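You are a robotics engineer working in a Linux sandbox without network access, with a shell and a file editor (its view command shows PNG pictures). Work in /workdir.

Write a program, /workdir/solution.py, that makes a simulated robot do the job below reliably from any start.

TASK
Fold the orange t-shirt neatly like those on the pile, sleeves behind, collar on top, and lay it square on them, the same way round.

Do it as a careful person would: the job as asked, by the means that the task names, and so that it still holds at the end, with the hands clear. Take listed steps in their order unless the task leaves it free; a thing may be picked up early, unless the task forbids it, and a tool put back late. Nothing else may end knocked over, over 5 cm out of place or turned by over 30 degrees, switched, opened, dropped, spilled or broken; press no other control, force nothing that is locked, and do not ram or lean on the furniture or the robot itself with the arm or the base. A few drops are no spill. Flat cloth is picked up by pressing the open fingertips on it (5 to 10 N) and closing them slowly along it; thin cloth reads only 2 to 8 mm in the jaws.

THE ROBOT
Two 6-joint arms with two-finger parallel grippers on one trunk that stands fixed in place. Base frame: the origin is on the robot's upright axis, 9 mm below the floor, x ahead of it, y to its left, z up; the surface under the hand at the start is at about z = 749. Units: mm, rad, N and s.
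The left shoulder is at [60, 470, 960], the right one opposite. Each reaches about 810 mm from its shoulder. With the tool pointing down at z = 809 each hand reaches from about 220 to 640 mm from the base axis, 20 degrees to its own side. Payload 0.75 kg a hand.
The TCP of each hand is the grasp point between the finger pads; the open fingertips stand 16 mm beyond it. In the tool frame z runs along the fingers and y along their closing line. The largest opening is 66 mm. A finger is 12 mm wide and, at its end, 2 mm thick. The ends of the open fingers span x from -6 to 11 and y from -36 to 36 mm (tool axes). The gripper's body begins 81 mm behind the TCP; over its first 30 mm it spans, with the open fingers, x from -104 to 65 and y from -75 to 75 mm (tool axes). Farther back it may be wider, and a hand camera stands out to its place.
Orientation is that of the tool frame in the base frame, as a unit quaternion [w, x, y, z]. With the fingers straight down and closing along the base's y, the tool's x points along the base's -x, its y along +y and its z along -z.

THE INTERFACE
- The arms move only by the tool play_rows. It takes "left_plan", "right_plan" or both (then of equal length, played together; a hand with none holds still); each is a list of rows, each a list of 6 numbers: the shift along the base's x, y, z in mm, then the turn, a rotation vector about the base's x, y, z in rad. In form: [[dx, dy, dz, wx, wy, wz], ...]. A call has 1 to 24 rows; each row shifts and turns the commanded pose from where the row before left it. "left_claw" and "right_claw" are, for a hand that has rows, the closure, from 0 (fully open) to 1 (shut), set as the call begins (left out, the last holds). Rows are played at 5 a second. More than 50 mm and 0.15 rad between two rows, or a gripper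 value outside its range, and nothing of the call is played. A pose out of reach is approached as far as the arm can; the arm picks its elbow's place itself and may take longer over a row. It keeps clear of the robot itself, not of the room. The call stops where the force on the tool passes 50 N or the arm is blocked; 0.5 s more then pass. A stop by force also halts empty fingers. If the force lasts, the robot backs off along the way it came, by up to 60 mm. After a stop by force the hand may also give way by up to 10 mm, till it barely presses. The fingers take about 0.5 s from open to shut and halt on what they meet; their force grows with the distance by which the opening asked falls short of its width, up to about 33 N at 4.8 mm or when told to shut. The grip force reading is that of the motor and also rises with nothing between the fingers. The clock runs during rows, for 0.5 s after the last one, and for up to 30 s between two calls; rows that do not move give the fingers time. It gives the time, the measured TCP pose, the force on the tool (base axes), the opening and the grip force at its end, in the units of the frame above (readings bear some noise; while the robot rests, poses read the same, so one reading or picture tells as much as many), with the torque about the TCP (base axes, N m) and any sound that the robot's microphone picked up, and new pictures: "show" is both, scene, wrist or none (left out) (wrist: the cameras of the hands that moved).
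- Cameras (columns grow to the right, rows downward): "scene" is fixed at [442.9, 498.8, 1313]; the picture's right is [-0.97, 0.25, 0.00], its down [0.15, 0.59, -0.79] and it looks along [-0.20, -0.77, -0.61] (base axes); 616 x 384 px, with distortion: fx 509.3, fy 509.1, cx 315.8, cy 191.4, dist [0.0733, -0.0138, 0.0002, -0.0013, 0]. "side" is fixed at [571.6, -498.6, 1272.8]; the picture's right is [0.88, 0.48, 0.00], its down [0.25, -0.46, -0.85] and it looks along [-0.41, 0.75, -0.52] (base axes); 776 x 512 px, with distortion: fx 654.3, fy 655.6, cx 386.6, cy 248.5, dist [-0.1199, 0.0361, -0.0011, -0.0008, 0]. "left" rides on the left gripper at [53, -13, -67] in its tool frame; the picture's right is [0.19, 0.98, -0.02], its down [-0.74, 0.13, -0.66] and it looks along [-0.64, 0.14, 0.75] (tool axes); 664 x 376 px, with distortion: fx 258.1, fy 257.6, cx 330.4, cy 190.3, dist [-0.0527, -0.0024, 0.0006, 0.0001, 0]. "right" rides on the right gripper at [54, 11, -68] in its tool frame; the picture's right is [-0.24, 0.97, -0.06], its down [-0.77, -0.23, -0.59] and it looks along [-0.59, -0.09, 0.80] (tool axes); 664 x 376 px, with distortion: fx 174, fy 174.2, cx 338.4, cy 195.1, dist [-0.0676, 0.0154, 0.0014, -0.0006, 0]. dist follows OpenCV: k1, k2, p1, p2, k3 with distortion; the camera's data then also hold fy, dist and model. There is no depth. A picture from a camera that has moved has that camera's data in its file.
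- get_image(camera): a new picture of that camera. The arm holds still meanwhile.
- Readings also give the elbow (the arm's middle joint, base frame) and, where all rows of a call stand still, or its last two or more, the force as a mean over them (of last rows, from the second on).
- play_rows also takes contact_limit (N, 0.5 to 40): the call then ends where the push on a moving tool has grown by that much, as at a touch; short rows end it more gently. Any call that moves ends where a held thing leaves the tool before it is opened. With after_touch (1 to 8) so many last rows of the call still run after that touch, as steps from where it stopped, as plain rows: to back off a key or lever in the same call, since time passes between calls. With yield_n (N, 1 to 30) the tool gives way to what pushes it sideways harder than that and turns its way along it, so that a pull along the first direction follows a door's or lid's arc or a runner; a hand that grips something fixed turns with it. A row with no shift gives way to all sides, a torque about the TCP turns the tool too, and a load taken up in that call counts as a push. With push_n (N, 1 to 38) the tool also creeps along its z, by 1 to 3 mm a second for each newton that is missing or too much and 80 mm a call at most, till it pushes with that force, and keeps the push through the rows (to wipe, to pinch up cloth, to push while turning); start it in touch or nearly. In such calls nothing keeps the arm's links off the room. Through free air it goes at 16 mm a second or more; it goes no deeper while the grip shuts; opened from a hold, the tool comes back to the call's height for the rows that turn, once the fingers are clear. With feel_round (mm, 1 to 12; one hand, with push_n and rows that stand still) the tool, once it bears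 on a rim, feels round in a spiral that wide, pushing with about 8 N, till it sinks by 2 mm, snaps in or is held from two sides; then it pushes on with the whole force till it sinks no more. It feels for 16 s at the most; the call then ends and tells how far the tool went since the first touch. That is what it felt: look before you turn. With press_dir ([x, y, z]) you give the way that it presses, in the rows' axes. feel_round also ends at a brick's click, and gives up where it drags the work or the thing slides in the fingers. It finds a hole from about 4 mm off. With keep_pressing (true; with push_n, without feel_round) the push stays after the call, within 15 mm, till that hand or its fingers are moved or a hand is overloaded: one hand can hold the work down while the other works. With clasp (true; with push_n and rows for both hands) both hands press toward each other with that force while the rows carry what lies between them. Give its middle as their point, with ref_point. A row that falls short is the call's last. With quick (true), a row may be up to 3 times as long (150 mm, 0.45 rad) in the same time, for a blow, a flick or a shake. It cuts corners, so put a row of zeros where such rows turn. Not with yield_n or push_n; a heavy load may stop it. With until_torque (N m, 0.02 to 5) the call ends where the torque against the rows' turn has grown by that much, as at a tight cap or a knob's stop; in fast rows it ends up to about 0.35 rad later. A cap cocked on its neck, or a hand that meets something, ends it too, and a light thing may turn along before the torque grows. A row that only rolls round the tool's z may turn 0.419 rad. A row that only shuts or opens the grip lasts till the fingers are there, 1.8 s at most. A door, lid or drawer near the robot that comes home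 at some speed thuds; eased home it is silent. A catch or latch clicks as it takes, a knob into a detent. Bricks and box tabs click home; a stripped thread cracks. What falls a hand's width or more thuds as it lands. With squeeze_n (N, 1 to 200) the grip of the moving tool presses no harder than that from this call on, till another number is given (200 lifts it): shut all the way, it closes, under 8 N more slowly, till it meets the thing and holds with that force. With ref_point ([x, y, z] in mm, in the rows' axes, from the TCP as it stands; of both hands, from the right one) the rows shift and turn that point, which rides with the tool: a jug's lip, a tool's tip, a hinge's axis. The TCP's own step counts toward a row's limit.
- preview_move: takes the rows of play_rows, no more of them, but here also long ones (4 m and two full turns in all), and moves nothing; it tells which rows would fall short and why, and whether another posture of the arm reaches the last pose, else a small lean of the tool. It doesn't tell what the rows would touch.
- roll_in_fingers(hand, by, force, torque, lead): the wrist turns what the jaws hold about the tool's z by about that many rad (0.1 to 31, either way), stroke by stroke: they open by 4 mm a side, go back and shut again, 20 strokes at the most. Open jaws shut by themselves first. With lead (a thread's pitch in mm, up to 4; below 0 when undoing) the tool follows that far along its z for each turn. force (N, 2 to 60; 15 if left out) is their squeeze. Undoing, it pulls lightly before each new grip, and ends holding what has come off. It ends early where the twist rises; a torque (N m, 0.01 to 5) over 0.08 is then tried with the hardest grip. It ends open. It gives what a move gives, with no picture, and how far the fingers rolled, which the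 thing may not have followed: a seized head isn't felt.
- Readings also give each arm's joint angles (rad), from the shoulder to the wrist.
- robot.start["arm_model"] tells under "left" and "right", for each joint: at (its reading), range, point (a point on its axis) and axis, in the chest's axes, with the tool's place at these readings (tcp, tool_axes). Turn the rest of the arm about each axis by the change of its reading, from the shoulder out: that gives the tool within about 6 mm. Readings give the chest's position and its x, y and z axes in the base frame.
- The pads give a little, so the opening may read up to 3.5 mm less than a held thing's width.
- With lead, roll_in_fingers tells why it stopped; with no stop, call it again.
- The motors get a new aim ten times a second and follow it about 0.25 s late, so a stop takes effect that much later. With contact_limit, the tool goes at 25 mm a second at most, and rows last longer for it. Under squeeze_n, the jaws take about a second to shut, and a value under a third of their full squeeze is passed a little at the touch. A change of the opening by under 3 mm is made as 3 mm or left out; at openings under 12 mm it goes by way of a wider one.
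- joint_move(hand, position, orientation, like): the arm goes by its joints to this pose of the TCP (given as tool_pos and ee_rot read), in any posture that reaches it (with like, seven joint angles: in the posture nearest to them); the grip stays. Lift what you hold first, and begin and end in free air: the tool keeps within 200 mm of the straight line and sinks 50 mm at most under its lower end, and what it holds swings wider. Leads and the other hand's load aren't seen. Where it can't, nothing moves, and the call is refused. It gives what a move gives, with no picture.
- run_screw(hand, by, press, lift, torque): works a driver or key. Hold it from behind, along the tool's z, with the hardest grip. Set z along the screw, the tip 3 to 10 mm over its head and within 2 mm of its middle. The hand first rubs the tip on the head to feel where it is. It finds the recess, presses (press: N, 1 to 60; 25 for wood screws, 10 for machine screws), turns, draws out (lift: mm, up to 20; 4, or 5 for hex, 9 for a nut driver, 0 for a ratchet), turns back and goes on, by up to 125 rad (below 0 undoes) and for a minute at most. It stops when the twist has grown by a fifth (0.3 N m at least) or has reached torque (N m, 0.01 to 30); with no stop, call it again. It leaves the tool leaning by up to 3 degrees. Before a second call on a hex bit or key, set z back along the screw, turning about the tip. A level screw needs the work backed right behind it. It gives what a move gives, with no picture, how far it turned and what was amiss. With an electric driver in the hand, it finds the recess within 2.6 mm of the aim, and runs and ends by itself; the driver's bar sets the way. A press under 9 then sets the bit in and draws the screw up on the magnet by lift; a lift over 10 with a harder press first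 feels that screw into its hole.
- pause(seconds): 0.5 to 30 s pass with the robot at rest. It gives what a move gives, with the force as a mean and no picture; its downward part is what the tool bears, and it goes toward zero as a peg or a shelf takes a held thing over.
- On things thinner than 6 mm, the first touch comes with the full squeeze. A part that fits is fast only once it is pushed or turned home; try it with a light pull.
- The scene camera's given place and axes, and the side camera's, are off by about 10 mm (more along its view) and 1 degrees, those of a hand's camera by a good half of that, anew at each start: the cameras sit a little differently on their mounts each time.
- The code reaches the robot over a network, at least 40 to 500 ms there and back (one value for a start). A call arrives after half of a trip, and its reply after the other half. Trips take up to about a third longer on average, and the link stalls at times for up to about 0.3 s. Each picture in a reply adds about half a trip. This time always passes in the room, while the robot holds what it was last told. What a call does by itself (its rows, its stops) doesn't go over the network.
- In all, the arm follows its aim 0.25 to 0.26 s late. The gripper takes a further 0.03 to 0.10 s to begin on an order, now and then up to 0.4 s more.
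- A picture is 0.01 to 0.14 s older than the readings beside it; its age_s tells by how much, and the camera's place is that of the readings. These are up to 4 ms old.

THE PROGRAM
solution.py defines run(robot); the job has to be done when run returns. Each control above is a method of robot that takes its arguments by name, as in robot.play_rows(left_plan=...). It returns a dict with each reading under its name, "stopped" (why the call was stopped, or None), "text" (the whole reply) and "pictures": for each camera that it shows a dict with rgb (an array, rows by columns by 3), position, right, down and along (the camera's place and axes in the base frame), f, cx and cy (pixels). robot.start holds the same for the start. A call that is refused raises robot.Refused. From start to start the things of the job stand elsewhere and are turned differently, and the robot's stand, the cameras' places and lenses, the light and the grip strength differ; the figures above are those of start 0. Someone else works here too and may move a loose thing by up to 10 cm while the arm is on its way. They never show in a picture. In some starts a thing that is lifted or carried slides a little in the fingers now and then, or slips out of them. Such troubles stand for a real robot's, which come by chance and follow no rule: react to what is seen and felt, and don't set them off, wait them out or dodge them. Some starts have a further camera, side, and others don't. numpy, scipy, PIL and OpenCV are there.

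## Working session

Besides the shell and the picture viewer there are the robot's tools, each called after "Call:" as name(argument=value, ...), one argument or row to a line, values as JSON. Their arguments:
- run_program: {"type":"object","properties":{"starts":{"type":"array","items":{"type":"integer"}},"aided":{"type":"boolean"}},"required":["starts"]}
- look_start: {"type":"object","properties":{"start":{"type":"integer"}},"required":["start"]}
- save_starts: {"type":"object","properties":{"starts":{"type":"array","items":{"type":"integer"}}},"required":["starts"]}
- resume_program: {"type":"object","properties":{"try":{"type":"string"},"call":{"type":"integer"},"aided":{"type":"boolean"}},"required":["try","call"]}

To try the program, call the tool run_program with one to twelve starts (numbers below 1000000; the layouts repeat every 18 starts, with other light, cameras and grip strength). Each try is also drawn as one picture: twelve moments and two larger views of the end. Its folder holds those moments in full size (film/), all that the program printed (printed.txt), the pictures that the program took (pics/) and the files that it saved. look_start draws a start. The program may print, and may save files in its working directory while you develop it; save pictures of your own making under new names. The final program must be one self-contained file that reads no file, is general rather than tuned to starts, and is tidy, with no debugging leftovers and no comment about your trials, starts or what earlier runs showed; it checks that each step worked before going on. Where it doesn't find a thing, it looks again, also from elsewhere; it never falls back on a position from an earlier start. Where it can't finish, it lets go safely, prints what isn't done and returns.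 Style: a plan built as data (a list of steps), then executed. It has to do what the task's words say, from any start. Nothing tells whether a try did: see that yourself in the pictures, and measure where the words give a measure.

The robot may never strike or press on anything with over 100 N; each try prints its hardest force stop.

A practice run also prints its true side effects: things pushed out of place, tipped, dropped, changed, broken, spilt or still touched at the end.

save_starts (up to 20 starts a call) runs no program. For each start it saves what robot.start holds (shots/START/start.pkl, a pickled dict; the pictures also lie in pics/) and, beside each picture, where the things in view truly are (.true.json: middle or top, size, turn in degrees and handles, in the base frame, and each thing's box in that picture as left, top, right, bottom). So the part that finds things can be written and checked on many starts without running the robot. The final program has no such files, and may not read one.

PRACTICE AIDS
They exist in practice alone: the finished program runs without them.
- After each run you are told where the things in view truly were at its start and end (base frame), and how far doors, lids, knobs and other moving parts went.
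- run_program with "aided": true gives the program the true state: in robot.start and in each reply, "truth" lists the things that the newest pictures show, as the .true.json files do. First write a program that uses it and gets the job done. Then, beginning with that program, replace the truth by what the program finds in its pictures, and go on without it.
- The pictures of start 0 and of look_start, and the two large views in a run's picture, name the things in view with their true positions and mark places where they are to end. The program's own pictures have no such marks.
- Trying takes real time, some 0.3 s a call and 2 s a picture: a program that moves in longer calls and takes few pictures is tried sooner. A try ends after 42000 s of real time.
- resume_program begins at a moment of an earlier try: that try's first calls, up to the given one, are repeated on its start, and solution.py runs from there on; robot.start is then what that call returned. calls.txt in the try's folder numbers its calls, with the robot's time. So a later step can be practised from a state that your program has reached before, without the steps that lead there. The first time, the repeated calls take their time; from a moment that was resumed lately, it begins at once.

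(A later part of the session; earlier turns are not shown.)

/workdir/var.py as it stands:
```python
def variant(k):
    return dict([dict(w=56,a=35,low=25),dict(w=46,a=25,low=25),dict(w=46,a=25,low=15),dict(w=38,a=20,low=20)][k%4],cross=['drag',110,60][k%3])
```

View /workdir/v/m.png

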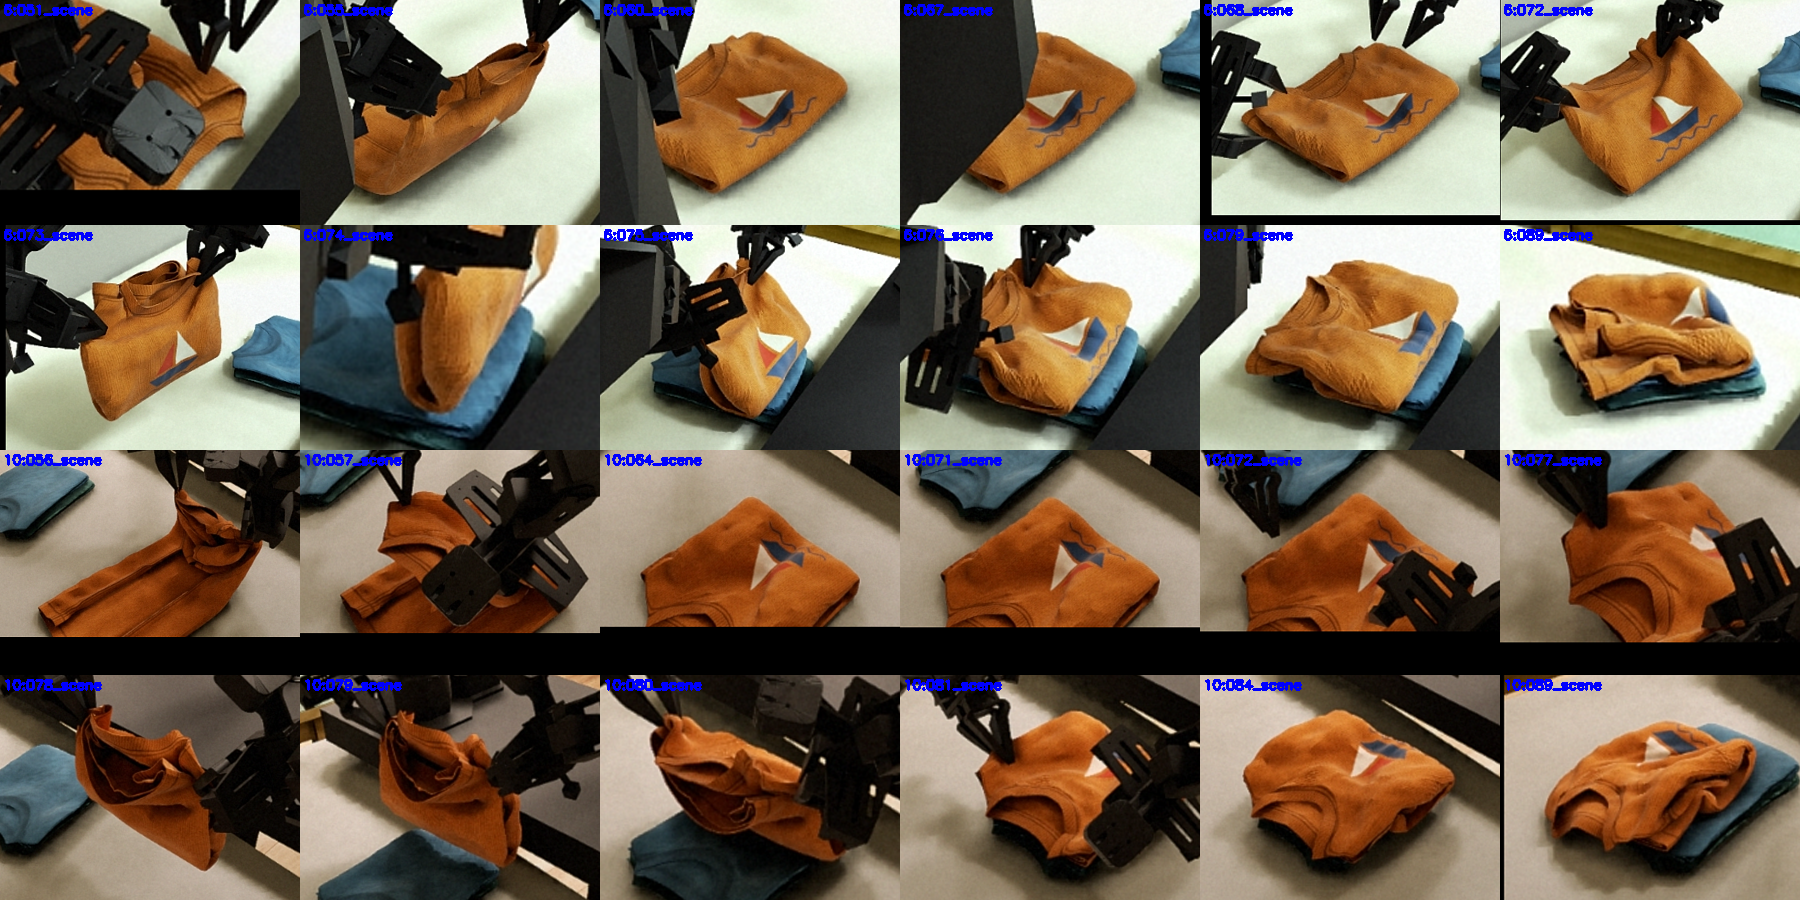

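```bash
cd /workdir && for s in 10 6; do ./lg runs/020_start$s/log.txt 120 | grep -E "^[0-9]+ slide_pile" | head -6; done; echo; ./lg runs/020_start1/log.txt 130 | grep -E "^7[2-4] "; for s in 7 11; do ./lg runs/020_start$s/log.txt 330 | grep short | head -2; done; ./lg runs/020_start4/log.txt 130 | grep -E "^(1[0-9]) "|grep -v survey; grep -h "TRUE" runs/020_start10/log.txt | grep folded | cut -c1-60
```

```text
61 slide_pile<fetch_pile r aim [490 -393 767] err [1.6 0.7 6.2] z [0 0 -100] q [1 48 -5] Fz 2.9 w 65.8
62 slide_pile<fetch_pile<ca r aim [325 -135 767] err [0.3 -4.7 2.9] z [0 0 -100] q [-1 47 53] Fz 2.2 w 65.8
63 slide_pile<fetch_pile r aim [325 -135 847] err [-0.4 -5.1 -7.9] z [0 0 -100] q [-1 59 53] Fz -3.8 w 65.8
79 slide_pile<return_pile r aim [342 -167 777] err [2.9 3.5 6.7] z [0 0 -100] q [-1 47 44] Fz 3.0 w 66.0
80 slide_pile<return_pile<c r aim [500 -408 777] err [-4.5 6.1 2.9] z [0 0 -100] q [1 50 -6] Fz 1.4 w 66.0
81 slide_pile<return_pile r aim [500 -408 857] err [-4.5 6.7 -9.4] z [0 0 -100] q [1 62 -6] Fz -1.9 w 66.0
59 slide_pile<fetch_pile r aim [411 -424 775] err [0 0.4 9.7] z [0 0 -100] q [1 44 -53] Fz 2.8 w 66.1
60 slide_pile<fetch_pile<ca r aim [330 -133 775] err [-0.2 -4.6 3.6] z [0 0 -100] q [-1 50 48] Fz 2.7 w 65.7
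61 slide_pile<fetch_pile r aim [330 -133 855] err [-0.3 -6 -7.7] z [0 0 -100] q [-1 63 48] Fz -2.6 w 66.1
76 slide_pile<return_pile r aim [323 -157 785] err [3.6 2.5 6.5] z [0 0 -100] q [1 50 39] Fz 3.6 w 66.1
77 slide_pile<return_pile<c r aim [417 -441 785] err [-4.5 8.2 2.6] z [0 0 -100] q [2 45 -55] Fz 2.4 w 65.7
78 slide_pile<return_pile r aim [417 -441 865] err [-3.4 7.3 -7.7] z [0 0 -100] q [2 59 -55] Fz -2.0 w 66.1

72 swing<hover<stack l aim [494 163 792] err [-5.7 0.9 1.2] z [14 -61 -78] q [58 37 -9] Fz 3.3 w 58.1
72 swing<hover<stack r aim [490 -38 792] err [-4.8 -8.8 -0.1] z [16 61 -78] q [49 32 12] Fz 2.5 w 58.1
73 press<stack l aim [494 163 757] err [-4.2 0.2 1.4] z [14 -61 -78] q [64 35 -16] Fz 5.1 w 58.1
73 press<stack r aim [490 -38 757] err [-0.3 -2.3 1.5] z [16 61 -78] q [55 30 7] Fz 3.5 w 58.1
74 stack<carry_out l aim [499 156 758] err [0 0 0] z [14 -62 -78] q [61 36 -11] Fz 0.6 w 57.5 stopped in row 3 (left hand): the fo
74 stack<carry_out r aim [499 -14 758] err [0 0 0] z [17 62 -77] q [50 31 14] Fz -0.6 w 57.5 stopped in row 3 (left hand): the for
38 fold_side<carry_out l aim [299 195 757] err [0 0 0] z [50 1 -87] q [-66 32 38] Fz -3.7 w 20.3 ["left hand out of reach,approached as far as the arm can: row 3 (row 3: the arm would meet the robot's body; short by 15.0 mm and 0.0 rad)"]
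38 fold_side<carry_out r aim [370 -75 765] err [0 0 0] z [50 0 -87] q [-45 39 11] Fz -4.2 w 20.0 ["left hand out of reach,approached as far as the arm can: row 3 (row 3: the arm would meet the robot's body; short by 15.0 mm and 0.0 rad)"]
18 press<fold_side l aim [264 207 750] err [0 0 0] z [-1 -1 -100] q [-0 28 -40] Fz 2.6 w 38.0 ["left hand out of reach,approached as far as the arm can: row 3 (row 3: the arm would meet the robot's body; short by 16.0 mm and 0.0 rad)"]
18 press<fold_side r aim [319 -64 737] err [0 0 0] z [-1 1 -100] q [-1 52 -31] Fz 7.5 w 37.8 ["left hand out of reach,approached as far as the arm can: row 3 (row 3: the arm would meet the robot's body; short by 16.0 mm and 0.0 rad)"]
10 swing<hover<slide_shirt l aim [518 254 791] err [-7 3.4 -1.9] z [0 0 -100] q [-2 62 -37] Fz 0.7 w 40.0
10 swing<hover<slide_shirt r aim [258 50 791] err [-4.8 -5.7 2.5] z [0 0 -100] q [-2 69 71] Fz 0.8 w 40.0
11 press<slide_shirt l aim [518 254 729] err [0.4 1 1.9] z [0 0 -100] q [-3 54 -35] Fz 4.0 w 40.0
11 press<slide_shirt r aim [258 50 729] err [-2.8 -2 2.2] z [0 0 -100] q [-2 63 71] Fz 3.7 w 40.0
12 press<slide_shirt l aim [518 254 727] err [0.8 0.8 3.3] z [0 0 -100] q [-3 54 -35] Fz 6.1 w 40.0
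12 press<slide_shirt r aim [258 50 727] err [-2 -1.1 3.9] z [0 0 -100] q [-2 63 71] Fz 4.6 w 40.0
13 slide_shirt<carry_out<ru l aim [365 200 727] err [4 3.7 4.2] z [0 0 -100] q [-6 39 75] Fz 6.2 w 40.0
13 slide_shirt<carry_out<ru r aim [575 -55 727] err [-2.7 11.5 11.3] z [7 66 -75] q [46 49 -87] Fz 7.8 w 40.2
14 shift<slide_shirt l aim [365 200 797] err [-3 5.1 -7.3] z [0 0 -100] q [-6 49 75] Fz -2.5 w 40.0
14 shift<slide_shirt r aim [575 -55 797] err [-4.3 3.8 -16.6] z [7 66 -75] q [43 53 -82] Fz -3.1 w 40.0
16 swing<hover<slide_shirt l aim [368 204 791] err [-3.1 4.8 0.7] z [0 0 -100] q [-4 49 67] Fz 1.0 w 40.0
16 swing<hover<slide_shirt r aim [556 -67 791] err [-7.5 -3.8 -1.4] z [4 42 -91] q [22 61 -61] Fz 2.3 w 40.0
17 press<slide_shirt l aim [368 204 729] err [2.4 -2.7 4 ] z [0 0 -100] q [-4 39 68] Fz 2.3 w 40.0
17 press<slide_shirt r aim [556 -67 729] err [2 0.5 6.9] z [4 42 -91] q [23 55 -65] Fz 6.6 w 40.0
18 press<slide_shirt l aim [368 204 726] err [2.6 -3.2 5.9] z [0 0 -100] q [-4 38 68] Fz 6.6 w 40.2
19 slide_shirt<carry_out<ru l aim [365 200 726] err [3.1 2.1 5.7] z [0 0 -100] q [-4 38 73] Fz 9.3 w 40.0
19 slide_shirt<carry_out<ru r aim [575 -55 729] err [3.2 9.4 10.5] z [7 66 -75] q [48 46 -89] Fz 5.5 w 39.8
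   TRUE folded blue  {centre: [492,-397,767],corners: [[400,
   TRUE folded teal  {centre: [485,-393,746],corners: [[389,
   TRUE folded blue  {centre: [492,-397,767],corners: [[400,
   TRUE folded teal  {centre: [485,-393,746],corners: [[389,
   TRUE folded blue  {centre: [340,-170,766],corners: [[234,
   TRUE folded teal  {centre: [341,-176,746],corners: [[230,
   TRUE folded blue  {centre: [340,-170,765],corners: [[234,
   TRUE folded teal  {centre: [341,-176,746],corners: [[230,
   TRUE folded blue  {centre: [406,-278,764],corners: [[305,
   TRUE folded teal  {centre: [407,-282,746],corners: [[299,
   TRUE folded blue  {centre: [406,-278,764],corners: [[305,
   TRUE folded teal  {centre: [407,-282,746],corners: [[299,
   TRUE folded blue  {centre: [406,-278,764],corners: [[305,
   TRUE folded teal  {centre: [407,-282,746],corners: [[299,
```

```bash
cd /workdir && ls && wc -l src/*.py && cat src/a_geom.py && cat mk.py && cat src/dev2.py src/var.py
```

```text
cal.py
cal2.py
cal_fit.pkl
crop.py
dev.py
dev2.py
e10.py
e12.py
e14.py
e15.py
e16.py
e17.py
e18.py
e19.py
e2.py
e3.py
e4.py
e5.py
e5lib.py
e7.py
e8.py
e9.py
errs.py
lg
lib0.py
looks.py
mk
mk.py
mk2.py
mock.py
mock2.py
mont.py
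old
pics
runs
seg.py
shots
sm
solution.py
src
start0
state2.py
t_cal.py
t_chart.py
t_clear.py
t_col.py
t_wr.py
util.py
v
var.py
  187 src/a_geom.py
   85 src/b2_chart.py
  196 src/b_vision.py
  103 src/c_motion.py
  410 src/d_job.py
  981 total
"""Folds the orange t-shirt like those on the pile and lays it square on them."""
from collections import namedtuple

import cv2
import numpy as np
from scipy import ndimage
from scipy.interpolate import PchipInterpolator
from scipy.optimize import least_squares
from scipy.spatial.transform import Rotation as Rot

HANDS = ("left", "right")
SIDE = {"left": 1, "right": -1}
TIP = 16.0                  # fingertips beyond the TCP, mm
JAW = 66.0                  # largest opening, mm
DEG = np.pi / 180
UP = np.array([0.0, 0.0, 1.0])
DOWN = Rot.from_matrix(np.diag([-1.0, 1.0, -1.0]))

Pose = namedtuple("Pose", "tip rot")        # fingertips' middle and tool axes


class Failed(Exception):
    """A step did not work."""


# ---------------------------------------------------------------- geometry

def unit(angle):
    return np.array([np.cos(angle), np.sin(angle)])


def wrap(angle):
    return (angle + np.pi) % (2 * np.pi) - np.pi


def heading(v):
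    return np.arctan2(v[1], v[0])


def normed(v):
    return v / (np.linalg.norm(v) + 1e-9)


def above(place, z):
    return np.array([place[0], place[1], z], float)


def yawed(angle):
    """Fingers straight down, the hand's camera looking toward this heading."""
    return Rot.from_rotvec(angle * UP) * DOWN


def lean(direction, angle):
    """The turn that swings downward fingers toward a level direction."""
    return Rot.from_rotvec(angle * normed(np.array([direction[1], -direction[0], 0.0])))


class Frame:
    """A frame in the table's plane: u runs along its heading, v to the left of it."""

    def __init__(self, origin, angle):
        self.origin, self.angle = np.array(origin, float), angle
        self.axes = np.array([unit(angle), unit(angle + np.pi / 2)])

    def at(self, u, v):
        return self.origin + np.array([u, v]) @ self.axes

    def local(self, points):
        return (np.asarray(points) - self.origin) @ self.axes.T

    def moved(self, u, v=0.0, turn=0.0):
        return Frame(self.at(u, v), self.angle + turn)

    def toward(self, other, share):
        return Frame(self.origin + share * (other.origin - self.origin),
                     self.angle + share * wrap(other.angle - self.angle))

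    def near(self, other, mm, degrees):
        return (np.linalg.norm(other.origin - self.origin) < mm
                and abs(wrap(other.angle - self.angle)) < degrees * DEG)


def curve(keys):
    """Key rows, from the first on, with a smoothly fitting row between each two."""
    return PchipInterpolator(np.arange(len(keys)), np.array(keys, float))(np.arange(1, 2 * len(keys) - 1) / 2)


def outline_distance(polygon, points):
    """Signed distance of points from a clockwise polygon, positive outside."""
    edge = np.roll(polygon, -1, 0) - polygon
    rel = points[:, None] - polygon
    along = np.clip((rel * edge).sum(2) / (edge * edge).sum(1), 0, 1)
    gap = rel - along[..., None] * edge
    k = (gap * gap).sum(2).argmin(1)
    gap, edge = gap[np.arange(len(points)), k], edge[k]
    return np.linalg.norm(gap, axis=1) * np.sign(edge[:, 0] * gap[:, 1] - edge[:, 1] * gap[:, 0])


# ---------------------------------------------------------------- arms

class Arm:
    """One arm's reach, and how far its readings and its camera are off."""

    # Joint zeros (deg), sag at shoulder and wrist (deg), shift of the tool (mm),
    # shift (mm) and turn (deg) of the camera on its bracket.
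    SPREAD = np.array([0.7, 0.7, 0.7, 2.5, 2.5, 2.5, 0.4, 0.4, 4, 4, 4, 6, 6, 8, 0.35, 0.35, 0.35])

    def __init__(self, start, hand):
        model = start["arm_model"][hand]
        joints = np.array(model["point"]) + start["chest position"]
        self.shoulder = joints[1]
        self.upper = np.linalg.norm(joints[3] - joints[1])
        self.fore = np.linalg.norm(joints[5] - joints[3])
        self.hand = np.linalg.norm(np.array(model["tcp"]) - model["point"][5]) + TIP
        self.home = self.joint_effects(read_pose(start, hand))
        self.errors = np.zeros(len(self.SPREAD))

    def wrist(self, pose):
        """The wrist's place, from the shoulder."""
        return pose.tip - self.hand * pose.rot.apply(UP) - self.shoulder

    def upper_arm_slope(self, wrist):
        span = np.linalg.norm(wrist)
        cosine = (self.upper ** 2 + span ** 2 - self.fore ** 2) / (2 * self.upper * span)
        return np.arcsin(wrist[2] / span) + np.arccos(np.clip(cosine, -1, 1))

    def reaches(self, pose):
        wrist = self.wrist(pose)
        return (np.linalg.norm(wrist) < 0.96 * (self.upper + self.fore)
                and self.upper_arm_slope(wrist) > 11 * DEG)

    def within_reach(self, pose, level_jaws=False):
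        """The pose, leaned outward no more than the reach needs; with level_jaws, about the closing line."""
        if self.reaches(pose):
            return pose
        fingers, away = pose.rot.apply(UP), pose.tip - self.shoulder
        farthest = lean(away, np.interp(away[2], (-180, -80), (43, 75)) * DEG).apply(-UP)
        axis = normed(np.cross(fingers, farthest))
        if level_jaws:
            closing = pose.rot.apply([0, 1, 0])
            axis = closing * np.sign(closing @ axis)
        for angle in np.linspace(0, np.arccos(min(1, fingers @ farthest)), 40):
            leaned = Pose(pose.tip, Rot.from_rotvec(angle * axis) * pose.rot)
            if self.reaches(leaned):
                break
        return leaned

    def spell(self, pose):
        """A pose as place, lean and heading, the heading within half a turn of the arm's."""
        fingers = pose.rot.apply(UP)
        tilt = lean(fingers, np.arccos(np.clip(-fingers[2], -1, 1)))
        azimuth = heading(self.wrist(pose))
        yaw = heading((tilt.inv() * pose.rot).apply([-1, 0, 0]))
        return np.r_[pose.tip, tilt.as_rotvec(), azimuth + wrap(yaw - azimuth)]

    def joint_effects(self, pose):
        """The tool's turn and shift for a degree of each joint zero and of each sag."""
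        wrist, tool = self.wrist(pose), pose.rot.apply(UP)
        out, slope = normed(wrist * [1, 1, 0]), self.upper_arm_slope(wrist)
        elbow = self.upper * (np.cos(slope) * out + np.sin(slope) * UP)
        fore, pitch = normed(wrist - elbow), np.cross(UP, out)
        axes = np.array([UP, pitch, pitch, fore, normed(np.cross(fore, tool)), tool,
                         pitch * (wrist @ out - 450) / 400, np.cross(UP, tool)])
        pivots = np.array([0 * UP, 0 * UP, elbow, wrist, wrist, wrist, 0 * UP, wrist])
        return axes * DEG, np.cross(axes, pose.tip - self.shoulder - pivots) * DEG

    def offset(self, effects):
        """The turn and the shift that lead from the read pose to the true one."""
        joints = self.errors[:8] + [0, 0, 0, 0, 0, 0, 0.6, 0.7]
        return (Rot.from_rotvec(joints @ effects[0]),
                joints @ (effects[1] - self.home[1]) + self.errors[8:11])

    def true_pose(self, read):
        turn, shift = self.offset(self.joint_effects(read))
        return Pose(read.tip + shift, turn * read.rot)

    def as_read(self, true):
        turn, shift = self.offset(self.joint_effects(true))
        return Pose(true.tip - shift, turn.inv() * true.rot)


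def read_pose(reply, hand):
    w, x, y, z = reply[hand + "_ee_rot"]
    rot = Rot.from_quat([x, y, z, w])
    return Pose(np.array(reply[hand + "_tool_pos"]) + TIP * rot.apply(UP), rot)


"""mk.py [RUN STEP [LAST]]: builds the development solution.py, to resume at a step of a run"""
import sys,pickle,zlib,base64
s=''.join(open(f).read() for f in('src/a_geom.py','src/b_vision.py','src/b2_chart.py','src/c_motion.py','src/d_job.py','dev2.py','var.py'))
a=sys.argv[1:]
if len(a)>1:
    raw=open(f'runs/{a[0]}/state_{int(a[1]):02d}.pkl','rb').read(); st=pickle.loads(raw); print(st['step'],'call',st['call'])
    s+='RESUME=pickle.loads(zlib.decompress(base64.b64decode(%r)))\n'%base64.b64encode(zlib.compress(raw))
if len(a) in(1,3): s+='LAST=%s\n'%a[-1]
open('solution.py','w').write(s)cat: src/dev2.py: No such file or directory
cat: src/var.py: No such file or directory
```

```bash
cd /workdir && cat src/b_vision.py
```

```text
# ---------------------------------------------------------------- pictures

def orange_mask(rgb):
    r, g, b = cv2.split(cv2.GaussianBlur(rgb.astype(np.float32), (0, 0), 1.0))
    warm, red = (r - b) / (r + b + 16), (r - g) / (r + g + 16)
    hue = (g - b) / np.maximum(r - b, 1)
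    core = (warm > 0.36) & (red > 0.14) & (hue > 0.2) & (r > 50)
    if core.sum() < 100:
        return core
    mask = (warm > 0.62 * np.percentile(warm[core], 70)) & (red > 0.08) & (hue > 0.1)
    return ndimage.binary_opening(mask, np.ones((3, 3)))


def tints(rgb):
    """The colour channels as shares of the pale table's."""
    rgb = cv2.GaussianBlur(rgb.astype(np.float32), (0, 0), 1.0)
    pixels = rgb[::4, ::4].reshape(-1, 3)
    paleness = pixels.min(1)
    return cv2.split(rgb / (1 + np.median(pixels[paleness >= np.percentile(paleness, 85)], axis=0)))


def pile_mask(rgb):
    r, g, b = tints(rgb)
    cool = np.maximum(g, b)
    return ((cool - r) / (cool + r + 0.08) > 0.13) & (b > 1.15 * r)


def dark_mask(rgb):
    """The robot's own parts, and shadows too deep to see into."""
    return ndimage.binary_dilation(np.max(tints(rgb), axis=0) < 0.3, iterations=2)


class View:
    """One picture, with what is needed to lay its pixels out on a level plane."""

    def __init__(self, name, picture, errors, arm=None, read=None):
        self.name, self.picture, self.rgb = name, picture, picture["rgb"]
        self.arm, self.read = arm, read
        self.place = np.array(picture["position"], float)
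        self.axes = np.array([picture["right"], picture["down"], picture["along"]], float)
        self.effects = arm.joint_effects(read) if arm else None
        self.errors = errors        # this picture's own shift (mm) and turn (deg)

    def camera(self):
        """The camera's corrected place and axes."""
        place, turn = self.place + self.errors[:3], Rot.from_rotvec(self.errors[3:] * DEG)
        if self.arm:
            tool_turn, shift = self.arm.offset(self.effects)
            bracket = self.read.rot.apply(self.arm.errors[11:].reshape(2, 3))
            place = self.read.tip + shift + tool_turn.apply(place + bracket[0] - self.read.tip)
            turn = turn * tool_turn * Rot.from_rotvec(bracket[1] * DEG)
        return place, turn.apply(self.axes)

    def distort(self, x, y):
        """Pixels of rays (x, y, 1), and the lens' stretch there."""
        p = self.picture
        k1, k2, p1, p2, k3 = p.get("dist", np.zeros(5))
        r2 = x * x + y * y
        gain = 1 + r2 * (k1 + r2 * (k2 + r2 * k3))
        col = p["cx"] + p["f"] * (x * gain + 2 * p1 * x * y + p2 * (r2 + 2 * x * x))
        row = p["cy"] + p.get("fy", p["f"]) * (y * gain + 2 * p2 * x * y + p1 * (r2 + 2 * y * y))
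        return np.stack([col, row], -1), 1 + r2 * (3 * k1 + r2 * (5 * k2 + 7 * r2 * k3))

    def rays(self, pixels):
        """Rays through pixels in the camera's axes, without those beyond the lens' range."""
        ray = np.zeros((len(pixels), 2))
        for _ in range(40):
            seen, stretch = self.distort(*ray.T)
            ray += (pixels - seen) / (self.picture["f"] * np.maximum(stretch, 1)[:, None])
            ray = np.clip(ray, -5, 5)
        return np.c_[ray, np.ones(len(ray))][np.linalg.norm(pixels - seen, axis=1) < 0.3]

    def on_plane(self, rays, z):
        """Where rays meet the plane at height z, and how far from the camera that is."""
        place, axes = self.camera()
        way = rays @ axes
        way = way * ((z - place[2]) / np.minimum(way[:, 2], -1e-3))[:, None]
        return place[:2] + way[:, :2], np.linalg.norm(way, axis=1)

    def pixels(self, points):
        """The pixels of points, and which of them the picture covers."""
        place, axes = self.camera()
        x, y, depth = np.moveaxis((points - place) @ axes.T, -1, 0)
        x, y = x / np.maximum(depth, 1), y / np.maximum(depth, 1)
        pixels, stretch = self.distort(x, y)
        inside = ((pixels > 1) & (pixels < np.array(self.rgb.shape[1::-1]) - 2)).all(-1)
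        return pixels, inside & (depth > 1) & (stretch > 0.2) & (x * x + y * y < 6)

    def from_above(self, image, places, z, unseen):
        """An image's values at places on the plane at height z."""
        pixels, covered = self.pixels(np.dstack([places, np.full(places.shape[:2], z)]))
        return np.where(covered, cv2.remap(image, pixels.astype(np.float32), None, cv2.INTER_NEAREST), unseen)

    def blobs_near(self, mask, z, centre, radius):
        """The parts of a mask that lie near a place on the plane."""
        labels, count = ndimage.label(mask)
        kept = np.zeros_like(mask)
        for label in np.flatnonzero(np.bincount(labels.ravel())[1:] > 150) + 1:
            rays = self.rays(np.argwhere(labels == label)[::25, ::-1])
            places = self.on_plane(rays, z)[0]
            if len(rays) and np.median(np.linalg.norm(places - centre, axis=1)) < radius:
                kept |= labels == label
        return kept

    def edge_rays(self, mask, every=3):
        """Rays through the mask's outline where it borders on the pale table."""
        contours = cv2.findContours(mask.astype(np.uint8), cv2.RETR_EXTERNAL, cv2.CHAIN_APPROX_NONE)[0]
        contours = [c[:, 0].astype(float) for c in contours if len(c) > 40]
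        if not contours:
            return np.zeros((0, 3))
        points, tangents = (np.vstack([ndimage.gaussian_filter1d(c, width, 0, order, mode="wrap")
                                       for c in contours])[::every] for width, order in ((1, 0), (2.5, 1)))
        normals = tangents[:, ::-1] * [-1, 1] / (np.linalg.norm(tangents, axis=1)[:, None] + 1e-9)
        steps = np.arange(-4, 5.1, 0.5)
        across = (points[:, None] + steps[:, None] * normals[:, None]).astype(np.float32)
        colours = cv2.remap(cv2.GaussianBlur(self.rgb.astype(np.float32), (0, 0), 0.7),
                            across, None, cv2.INTER_LINEAR)
        inner, outer = colours[:, :2].mean(1), colours[:, -2:].mean(1)
        pale = (outer > inner * [0.5, 0.9, 1.4] + [0, 0, 6]).all(1)
        rise = (colours[..., 2] - inner[:, 2:]) / np.maximum(outer - inner, 1)[:, 2:]
        shift = steps[-1] + 0.25 - 0.5 * np.clip((rise - 0.2) / 0.4, 0, 1).sum(1)
        rays = self.rays((points + shift[:, None] * normals)[pale])
        return rays[rays @ self.axes[:, 2] < -0.3 * np.linalg.norm(rays, axis=1)]


# ---------------------------------------------------------------- the flat shirt

# Half the cut of a t-shirt as (u from the hem, v from the middle), mm; it is scaled to what is seen.
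CUT = {"hem": (0, 166.5), "armpit": (261, 164.4), "cuff": (246, 206.5), "sleeve": (346, 252.5),
       "shoulder": (407.5, 135), "yoke": (433.5, 63.5), "collar": (444, 50.5), "nape": (434, 28)}
LENGTH = CUT["nape"][0]


def shirt_outline(scale):
    half = np.array(list(CUT.values())) * scale
    return np.vstack([half, half[::-1] * [1, -1]])


def place_shirt(points, scale, guesses, fold=1000.0):
    """Matches edge points with a shirt whose side beyond v = fold is folded in.

    Gives its frame, where that fold lies at the hem and at the nape, and the mean miss in mm."""
    points, outline = points[::max(1, len(points) // 250)], shirt_outline(scale)

    def misses(x):
        local = Frame(x[:2], x[2] * DEG).local(points)
        beyond_fold = local[:, 1] - np.interp(local[:, 0], (0, LENGTH), x[3:])
        return np.r_[np.maximum(outline_distance(outline, local), beyond_fold), 0.02 * (x[3:] - fold)]

    best = min((least_squares(misses, np.r_[guess.origin, guess.angle / DEG, fold, fold], loss="soft_l1",
                              f_scale=4, max_nfev=60) for guess in guesses), key=lambda fit: fit.cost)
    return Frame(best.x[:2], wrap(best.x[2] * DEG)), best.x[3:], np.abs(best.fun).mean()


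def calibrate(arms, sightings, frame, z):
    """Fits the shirt's place, height and size together with the arms' and cameras' errors.

    sightings pairs each view with the rays through the flat shirt's outline in it."""
    shirt = np.zeros(6)
    start = np.r_[frame.origin, frame.angle, z, 1, 1]
    everything = range(len(sightings))
    blocks = [(shirt, np.array([50, 50, 0.2, 30, 0.03, 0.02]), everything)]
    blocks += [(arm.errors, Arm.SPREAD, [k for k in everything if sightings[k][0].arm is arm])
               for arm in arms]
    blocks += [(view.errors, np.repeat([0.5, 0.1] if view.arm else [10, 0.8], 3), [k])
               for k, (view, _) in enumerate(sightings)]
    unknowns = [(values, i, spread[i], seen_in) for values, spread, seen_in in blocks
                for i in range(len(values))]
    first = np.cumsum([0] + [len(rays) for _, rays in sightings])

    def current():
        x, y, angle, height, size, breadth = start + shirt
        return Frame((x, y), angle), height, size * np.array([1, breadth])

    def misses(k):
        place, height, scale = current()
        points, distance = sightings[k][0].on_plane(sightings[k][1], height)
        return outline_distance(shirt_outline(scale), place.local(points)) * 300 / distance

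    for tolerance in (30, 20, 12, 8, 5, 3, 2, 2):
        miss = np.concatenate([misses(k) for k in everything])
        slopes = np.zeros((len(miss), len(unknowns)))
        for column, (values, i, spread, seen_in) in enumerate(unknowns):
            values[i] += 1e-3 * spread
            for k in seen_in:
                rows = slice(first[k], first[k + 1])
                slopes[rows, column] = (misses(k) - miss[rows]) / 1e-3
            values[i] -= 1e-3 * spread
        weighted = slopes.T / (1.5 * (tolerance ** 2 + miss ** 2))
        prior = np.array([values[i] / spread for values, i, spread, _ in unknowns])
        step = np.linalg.solve(weighted @ slopes + np.eye(len(unknowns)), weighted @ miss + prior)
        for (values, i, spread, _), change in zip(unknowns, step):
            values[i] -= change * spread
    return (*current(), [np.median(np.abs(misses(k))) for k in everything])
```

```bash
cd /workdir && cat src/b2_chart.py src/c_motion.py
```

```text
# ---------------------------------------------------------------- things on the table

CELL = 2.0                  # mm
GRID = np.stack(np.meshgrid(np.arange(120, 900, CELL), np.arange(-760, 560, CELL), indexing="ij"), -1)

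Patch = namedtuple("Patch", "cells edge middle colour heights")
Box = namedtuple("Box", "frame length width")       # the frame lies in its middle


def chart(views, colour, heights):
    """For each cell of GRID: 1 where all views allow the colour at these heights, else 0; NaN if unseen."""
    shares, blurs = [], []
    for view in views:
        kinds = np.where(ndimage.binary_fill_holes(colour(view.rgb)), 2, dark_mask(view.rgb)).astype(np.uint8)
        seen = np.min([view.from_above(kinds, GRID, z, 1) for z in heights], axis=0)
        cloth, known = (cv2.GaussianBlur(cells.astype(float), (0, 0), 1.5) for cells in (seen == 2, seen != 1))
        place = view.camera()[0]
        drop = place[2] - heights[0]
        shares.append(np.where(known > 0.6, cloth / (known + 1e-9), np.nan))
        blurs.append(np.where(known > 0.6, drop + ((GRID - place[:2]) ** 2).sum(2) / drop, np.inf))
    return np.fmin.reduce(np.where(blurs <= 1.8 * np.min(blurs, axis=0), shares, np.nan))


def large_parts(cells):
    labels = ndimage.label(cells)[0]
    return [labels == 1 + k for k in np.flatnonzero(np.bincount(labels.ravel())[1:] * CELL ** 2 > 90 ** 2)]


def bare_table(shares):
    """The cells of a chart that lack its colour, but for prints and seams on the cloth."""
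    return sum(large_parts(ndimage.binary_opening(shares <= 0.5, iterations=3)), np.zeros(shares.shape)) > 0


def find_patches(views, colour, heights):
    """The garments of one colour that the views show."""
    shares = chart(views, colour, heights)
    table, patches = bare_table(shares), []
    cloth = ndimage.binary_fill_holes(ndimage.binary_closing(shares > 0.5, iterations=5)) & ~table
    for cells in large_parts(ndimage.binary_opening(cloth, iterations=2)):
        rim = (cells & ndimage.binary_dilation(table)) | (table & ndimage.binary_dilation(cells))
        if rim.sum() > 150:
            patches.append(Patch(cells, GRID[rim], GRID[cells].mean(0), colour, heights))
    return patches


def has_moved(patch, views):
    """Whether the table now shows well inside a patch."""
    table = bare_table(chart(views, patch.colour, patch.heights))
    return (table & ndimage.binary_erosion(patch.cells, iterations=6)).sum() > 0.04 * patch.cells.sum()


def fit_box(patch, toward):
    """The rectangle along a patch's edge, headed as nearly this way as its sides allow."""
    middle, size, angle = cv2.minAreaRect(GRID[patch.cells].astype(np.float32))
    quarters = round(wrap(toward - angle * DEG) / (np.pi / 2))
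    first = np.r_[middle, angle + 90 * quarters, np.roll(size, quarters)]

    def misses(x):
        beyond = np.abs(Frame(x[:2], x[2] * DEG).local(patch.edge)) - x[3:] / 2
        return np.r_[beyond.max(1), 0.1 * (x - first)]

    x = least_squares(misses, first, loss="soft_l1", f_scale=2).x
    return Box(Frame(x[:2], wrap(x[2] * DEG)), x[3], x[4])


def side_edges(patch, frame, u):
    """How far a patch reaches toward each hand's side of a frame, at u."""
    along, across = frame.local(GRID[patch.cells]).T
    near = np.abs(along - u) < 16
    if not near.any():
        raise Failed("there is no cloth where it is to be gripped")
    return {hand: np.percentile(SIDE[hand] * across[near], 99) + CELL for hand in HANDS}


def collar_marks(view, box, z):
    """How much seam shows in the middle of a folded shirt's front end, and of its rear end."""
    u, v = np.meshgrid(np.arange(-80, -10, 1.5) + box.length / 2, np.arange(-60, 61, 1.5), indexing="ij")
    grey = np.log(8 + cv2.GaussianBlur(view.rgb.astype(np.float32).mean(2), (0, 0), 0.7))
    marks = []
    for end in (1, -1):
        top = view.from_above(grey, box.frame.origin + np.stack([end * u, v], -1) @ box.frame.axes, z, 0)
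        marks.append(np.abs(ndimage.gaussian_laplace(top, 2.5))[4:-4, 4:-4].mean())
    return marks


# ---------------------------------------------------------------- motion

class Stopped(Failed):
    """The robot ended a move early."""


class Hands:
    """Moves the hands through true poses and keeps the newest readings."""

    NO_TRIM = Pose(np.zeros(3), Rot.identity())

    def __init__(self, robot):
        self.robot, self.reply = robot, robot.start
        self.arms = {hand: Arm(robot.start, hand) for hand in HANDS}
        self.sent = {hand: read_pose(robot.start, hand) for hand in HANDS}
        self.aim = {hand: self.pose(hand) for hand in HANDS}
        self.trim = {hand: self.NO_TRIM for hand in HANDS}      # makes up for the soft joints
        self.scene_errors = np.zeros(6)

    def pose(self, hand):
        return self.arms[hand].true_pose(read_pose(self.reply, hand))

    def opening(self, hand):
        return self.reply[hand + "_grip_width"]

    def push(self, hand):
        return self.reply[hand + "_contact_force"][2]

    def views(self):
        """The newest pictures of the hands' cameras and of the scene camera."""
        pictures = self.reply["pictures"]
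        views = [View(hand, pictures[hand], np.zeros(6), self.arms[hand], read_pose(self.reply, hand))
                 for hand in HANDS if hand in pictures]
        return views + [View("scene", pictures["scene"], self.scene_errors)] if "scene" in pictures else views

    def rows_to(self, poses, pace):
        """Rows that take each hand on to its pose, equally many for all."""
        steps = {}
        for hand, pose in poses.items():
            arm, trim, old = self.arms[hand], self.trim[hand], self.sent[hand]
            self.aim[hand] = arm.within_reach(pose)
            read = arm.as_read(self.aim[hand])
            new = self.sent[hand] = Pose(read.tip + trim.tip, trim.rot * read.rot)
            shift = new.tip - old.tip - TIP * (new.rot.apply(UP) - old.rot.apply(UP))
            steps[hand] = np.r_[shift, (new.rot * old.rot.inv()).as_rotvec()]
        count = 1 + int(max(max(np.linalg.norm(step[:3]) / pace, np.linalg.norm(step[3:]) / 0.14)
                            for step in steps.values()))
        return [{hand: (step / count).tolist() for hand, step in steps.items()}] * count

    def follow(self, path, opening=None, pace=45, hold=0, show="none"):
        """Plays a path, a list of poses by hand, setting the opening (mm) as it begins."""
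        hands = list(path[0])
        rows = [row for poses in path for row in self.rows_to(poses, pace)]
        rows += [{hand: [0.0] * 6 for hand in hands}] * hold
        claws = {} if opening is None else {hand + "_claw": 1 - opening / JAW for hand in hands}
        for first in range(0, len(rows), 24):
            plans = {hand + "_plan": [row[hand] for row in rows[first:first + 24]] for hand in hands}
            self.reply = self.robot.play_rows(show=show if first + 24 >= len(rows) else "none",
                                              **plans, **claws)
            if self.reply["stopped"] or "short by" in self.reply["text"]:
                for hand in hands:
                    self.sent[hand], self.aim[hand] = read_pose(self.reply, hand), self.pose(hand)
                    self.trim[hand] = self.NO_TRIM
                raise Stopped(self.reply["stopped"] or "an arm fell short of its pose")

    def go(self, poses, **how):
        self.follow([poses], **how)

    def shift(self, hands, by=(0, 0, 0), **how):
        self.go({hand: Pose(self.aim[hand].tip + by, self.aim[hand].rot) for hand in hands}, **how)

    def swing(self, poses, **how):
        """Goes through free air, turning each wrist the way round that its range allows."""
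        path = [{}, {}, {}]
        for hand, pose in poses.items():
            first, last = (self.arms[hand].spell(end) for end in (self.aim[hand], pose))
            for stage, x in zip(path, np.linspace(first, last, 4)[1:]):
                stage[hand] = Pose(x[:3], Rot.from_rotvec(x[3:6]) * yawed(x[6]))
            self.trim[hand] = self.NO_TRIM
        self.follow(path, **how)

    def true_up(self, hands, axes=(1, 1, 0)):
        """From the next move on, makes up for how far the hands now rest from their aims."""
        for hand in hands:
            aim, pose, trim = self.aim[hand], self.pose(hand), self.trim[hand]
            shift = trim.tip + 0.7 * (aim.tip - pose.tip) * axes
            turn = trim.rot.as_rotvec() + 0.8 * (aim.rot * pose.rot.inv()).as_rotvec()
            self.trim[hand] = Pose(np.clip(shift, -20, 20), Rot.from_rotvec(np.clip(turn, -0.08, 0.08)))

    def press(self, hands, depth, force):
        """Sinks the hands by about depth, then on until each pushes with about this force."""
        sink = {hand: depth for hand in hands}
        for _ in range(7):
            self.go({hand: Pose(self.aim[hand].tip - sink[hand] * UP, self.aim[hand].rot)
                     for hand in sink}, pace=16)
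            missing = {hand: force - self.push(hand) for hand in hands}
            sink = {hand: np.clip(0.8 * lack, -6, 6) for hand, lack in missing.items() if not -6 < lack < 2}
            if not sink:
                return
        raise Failed("the fingers found no surface to press on")
```

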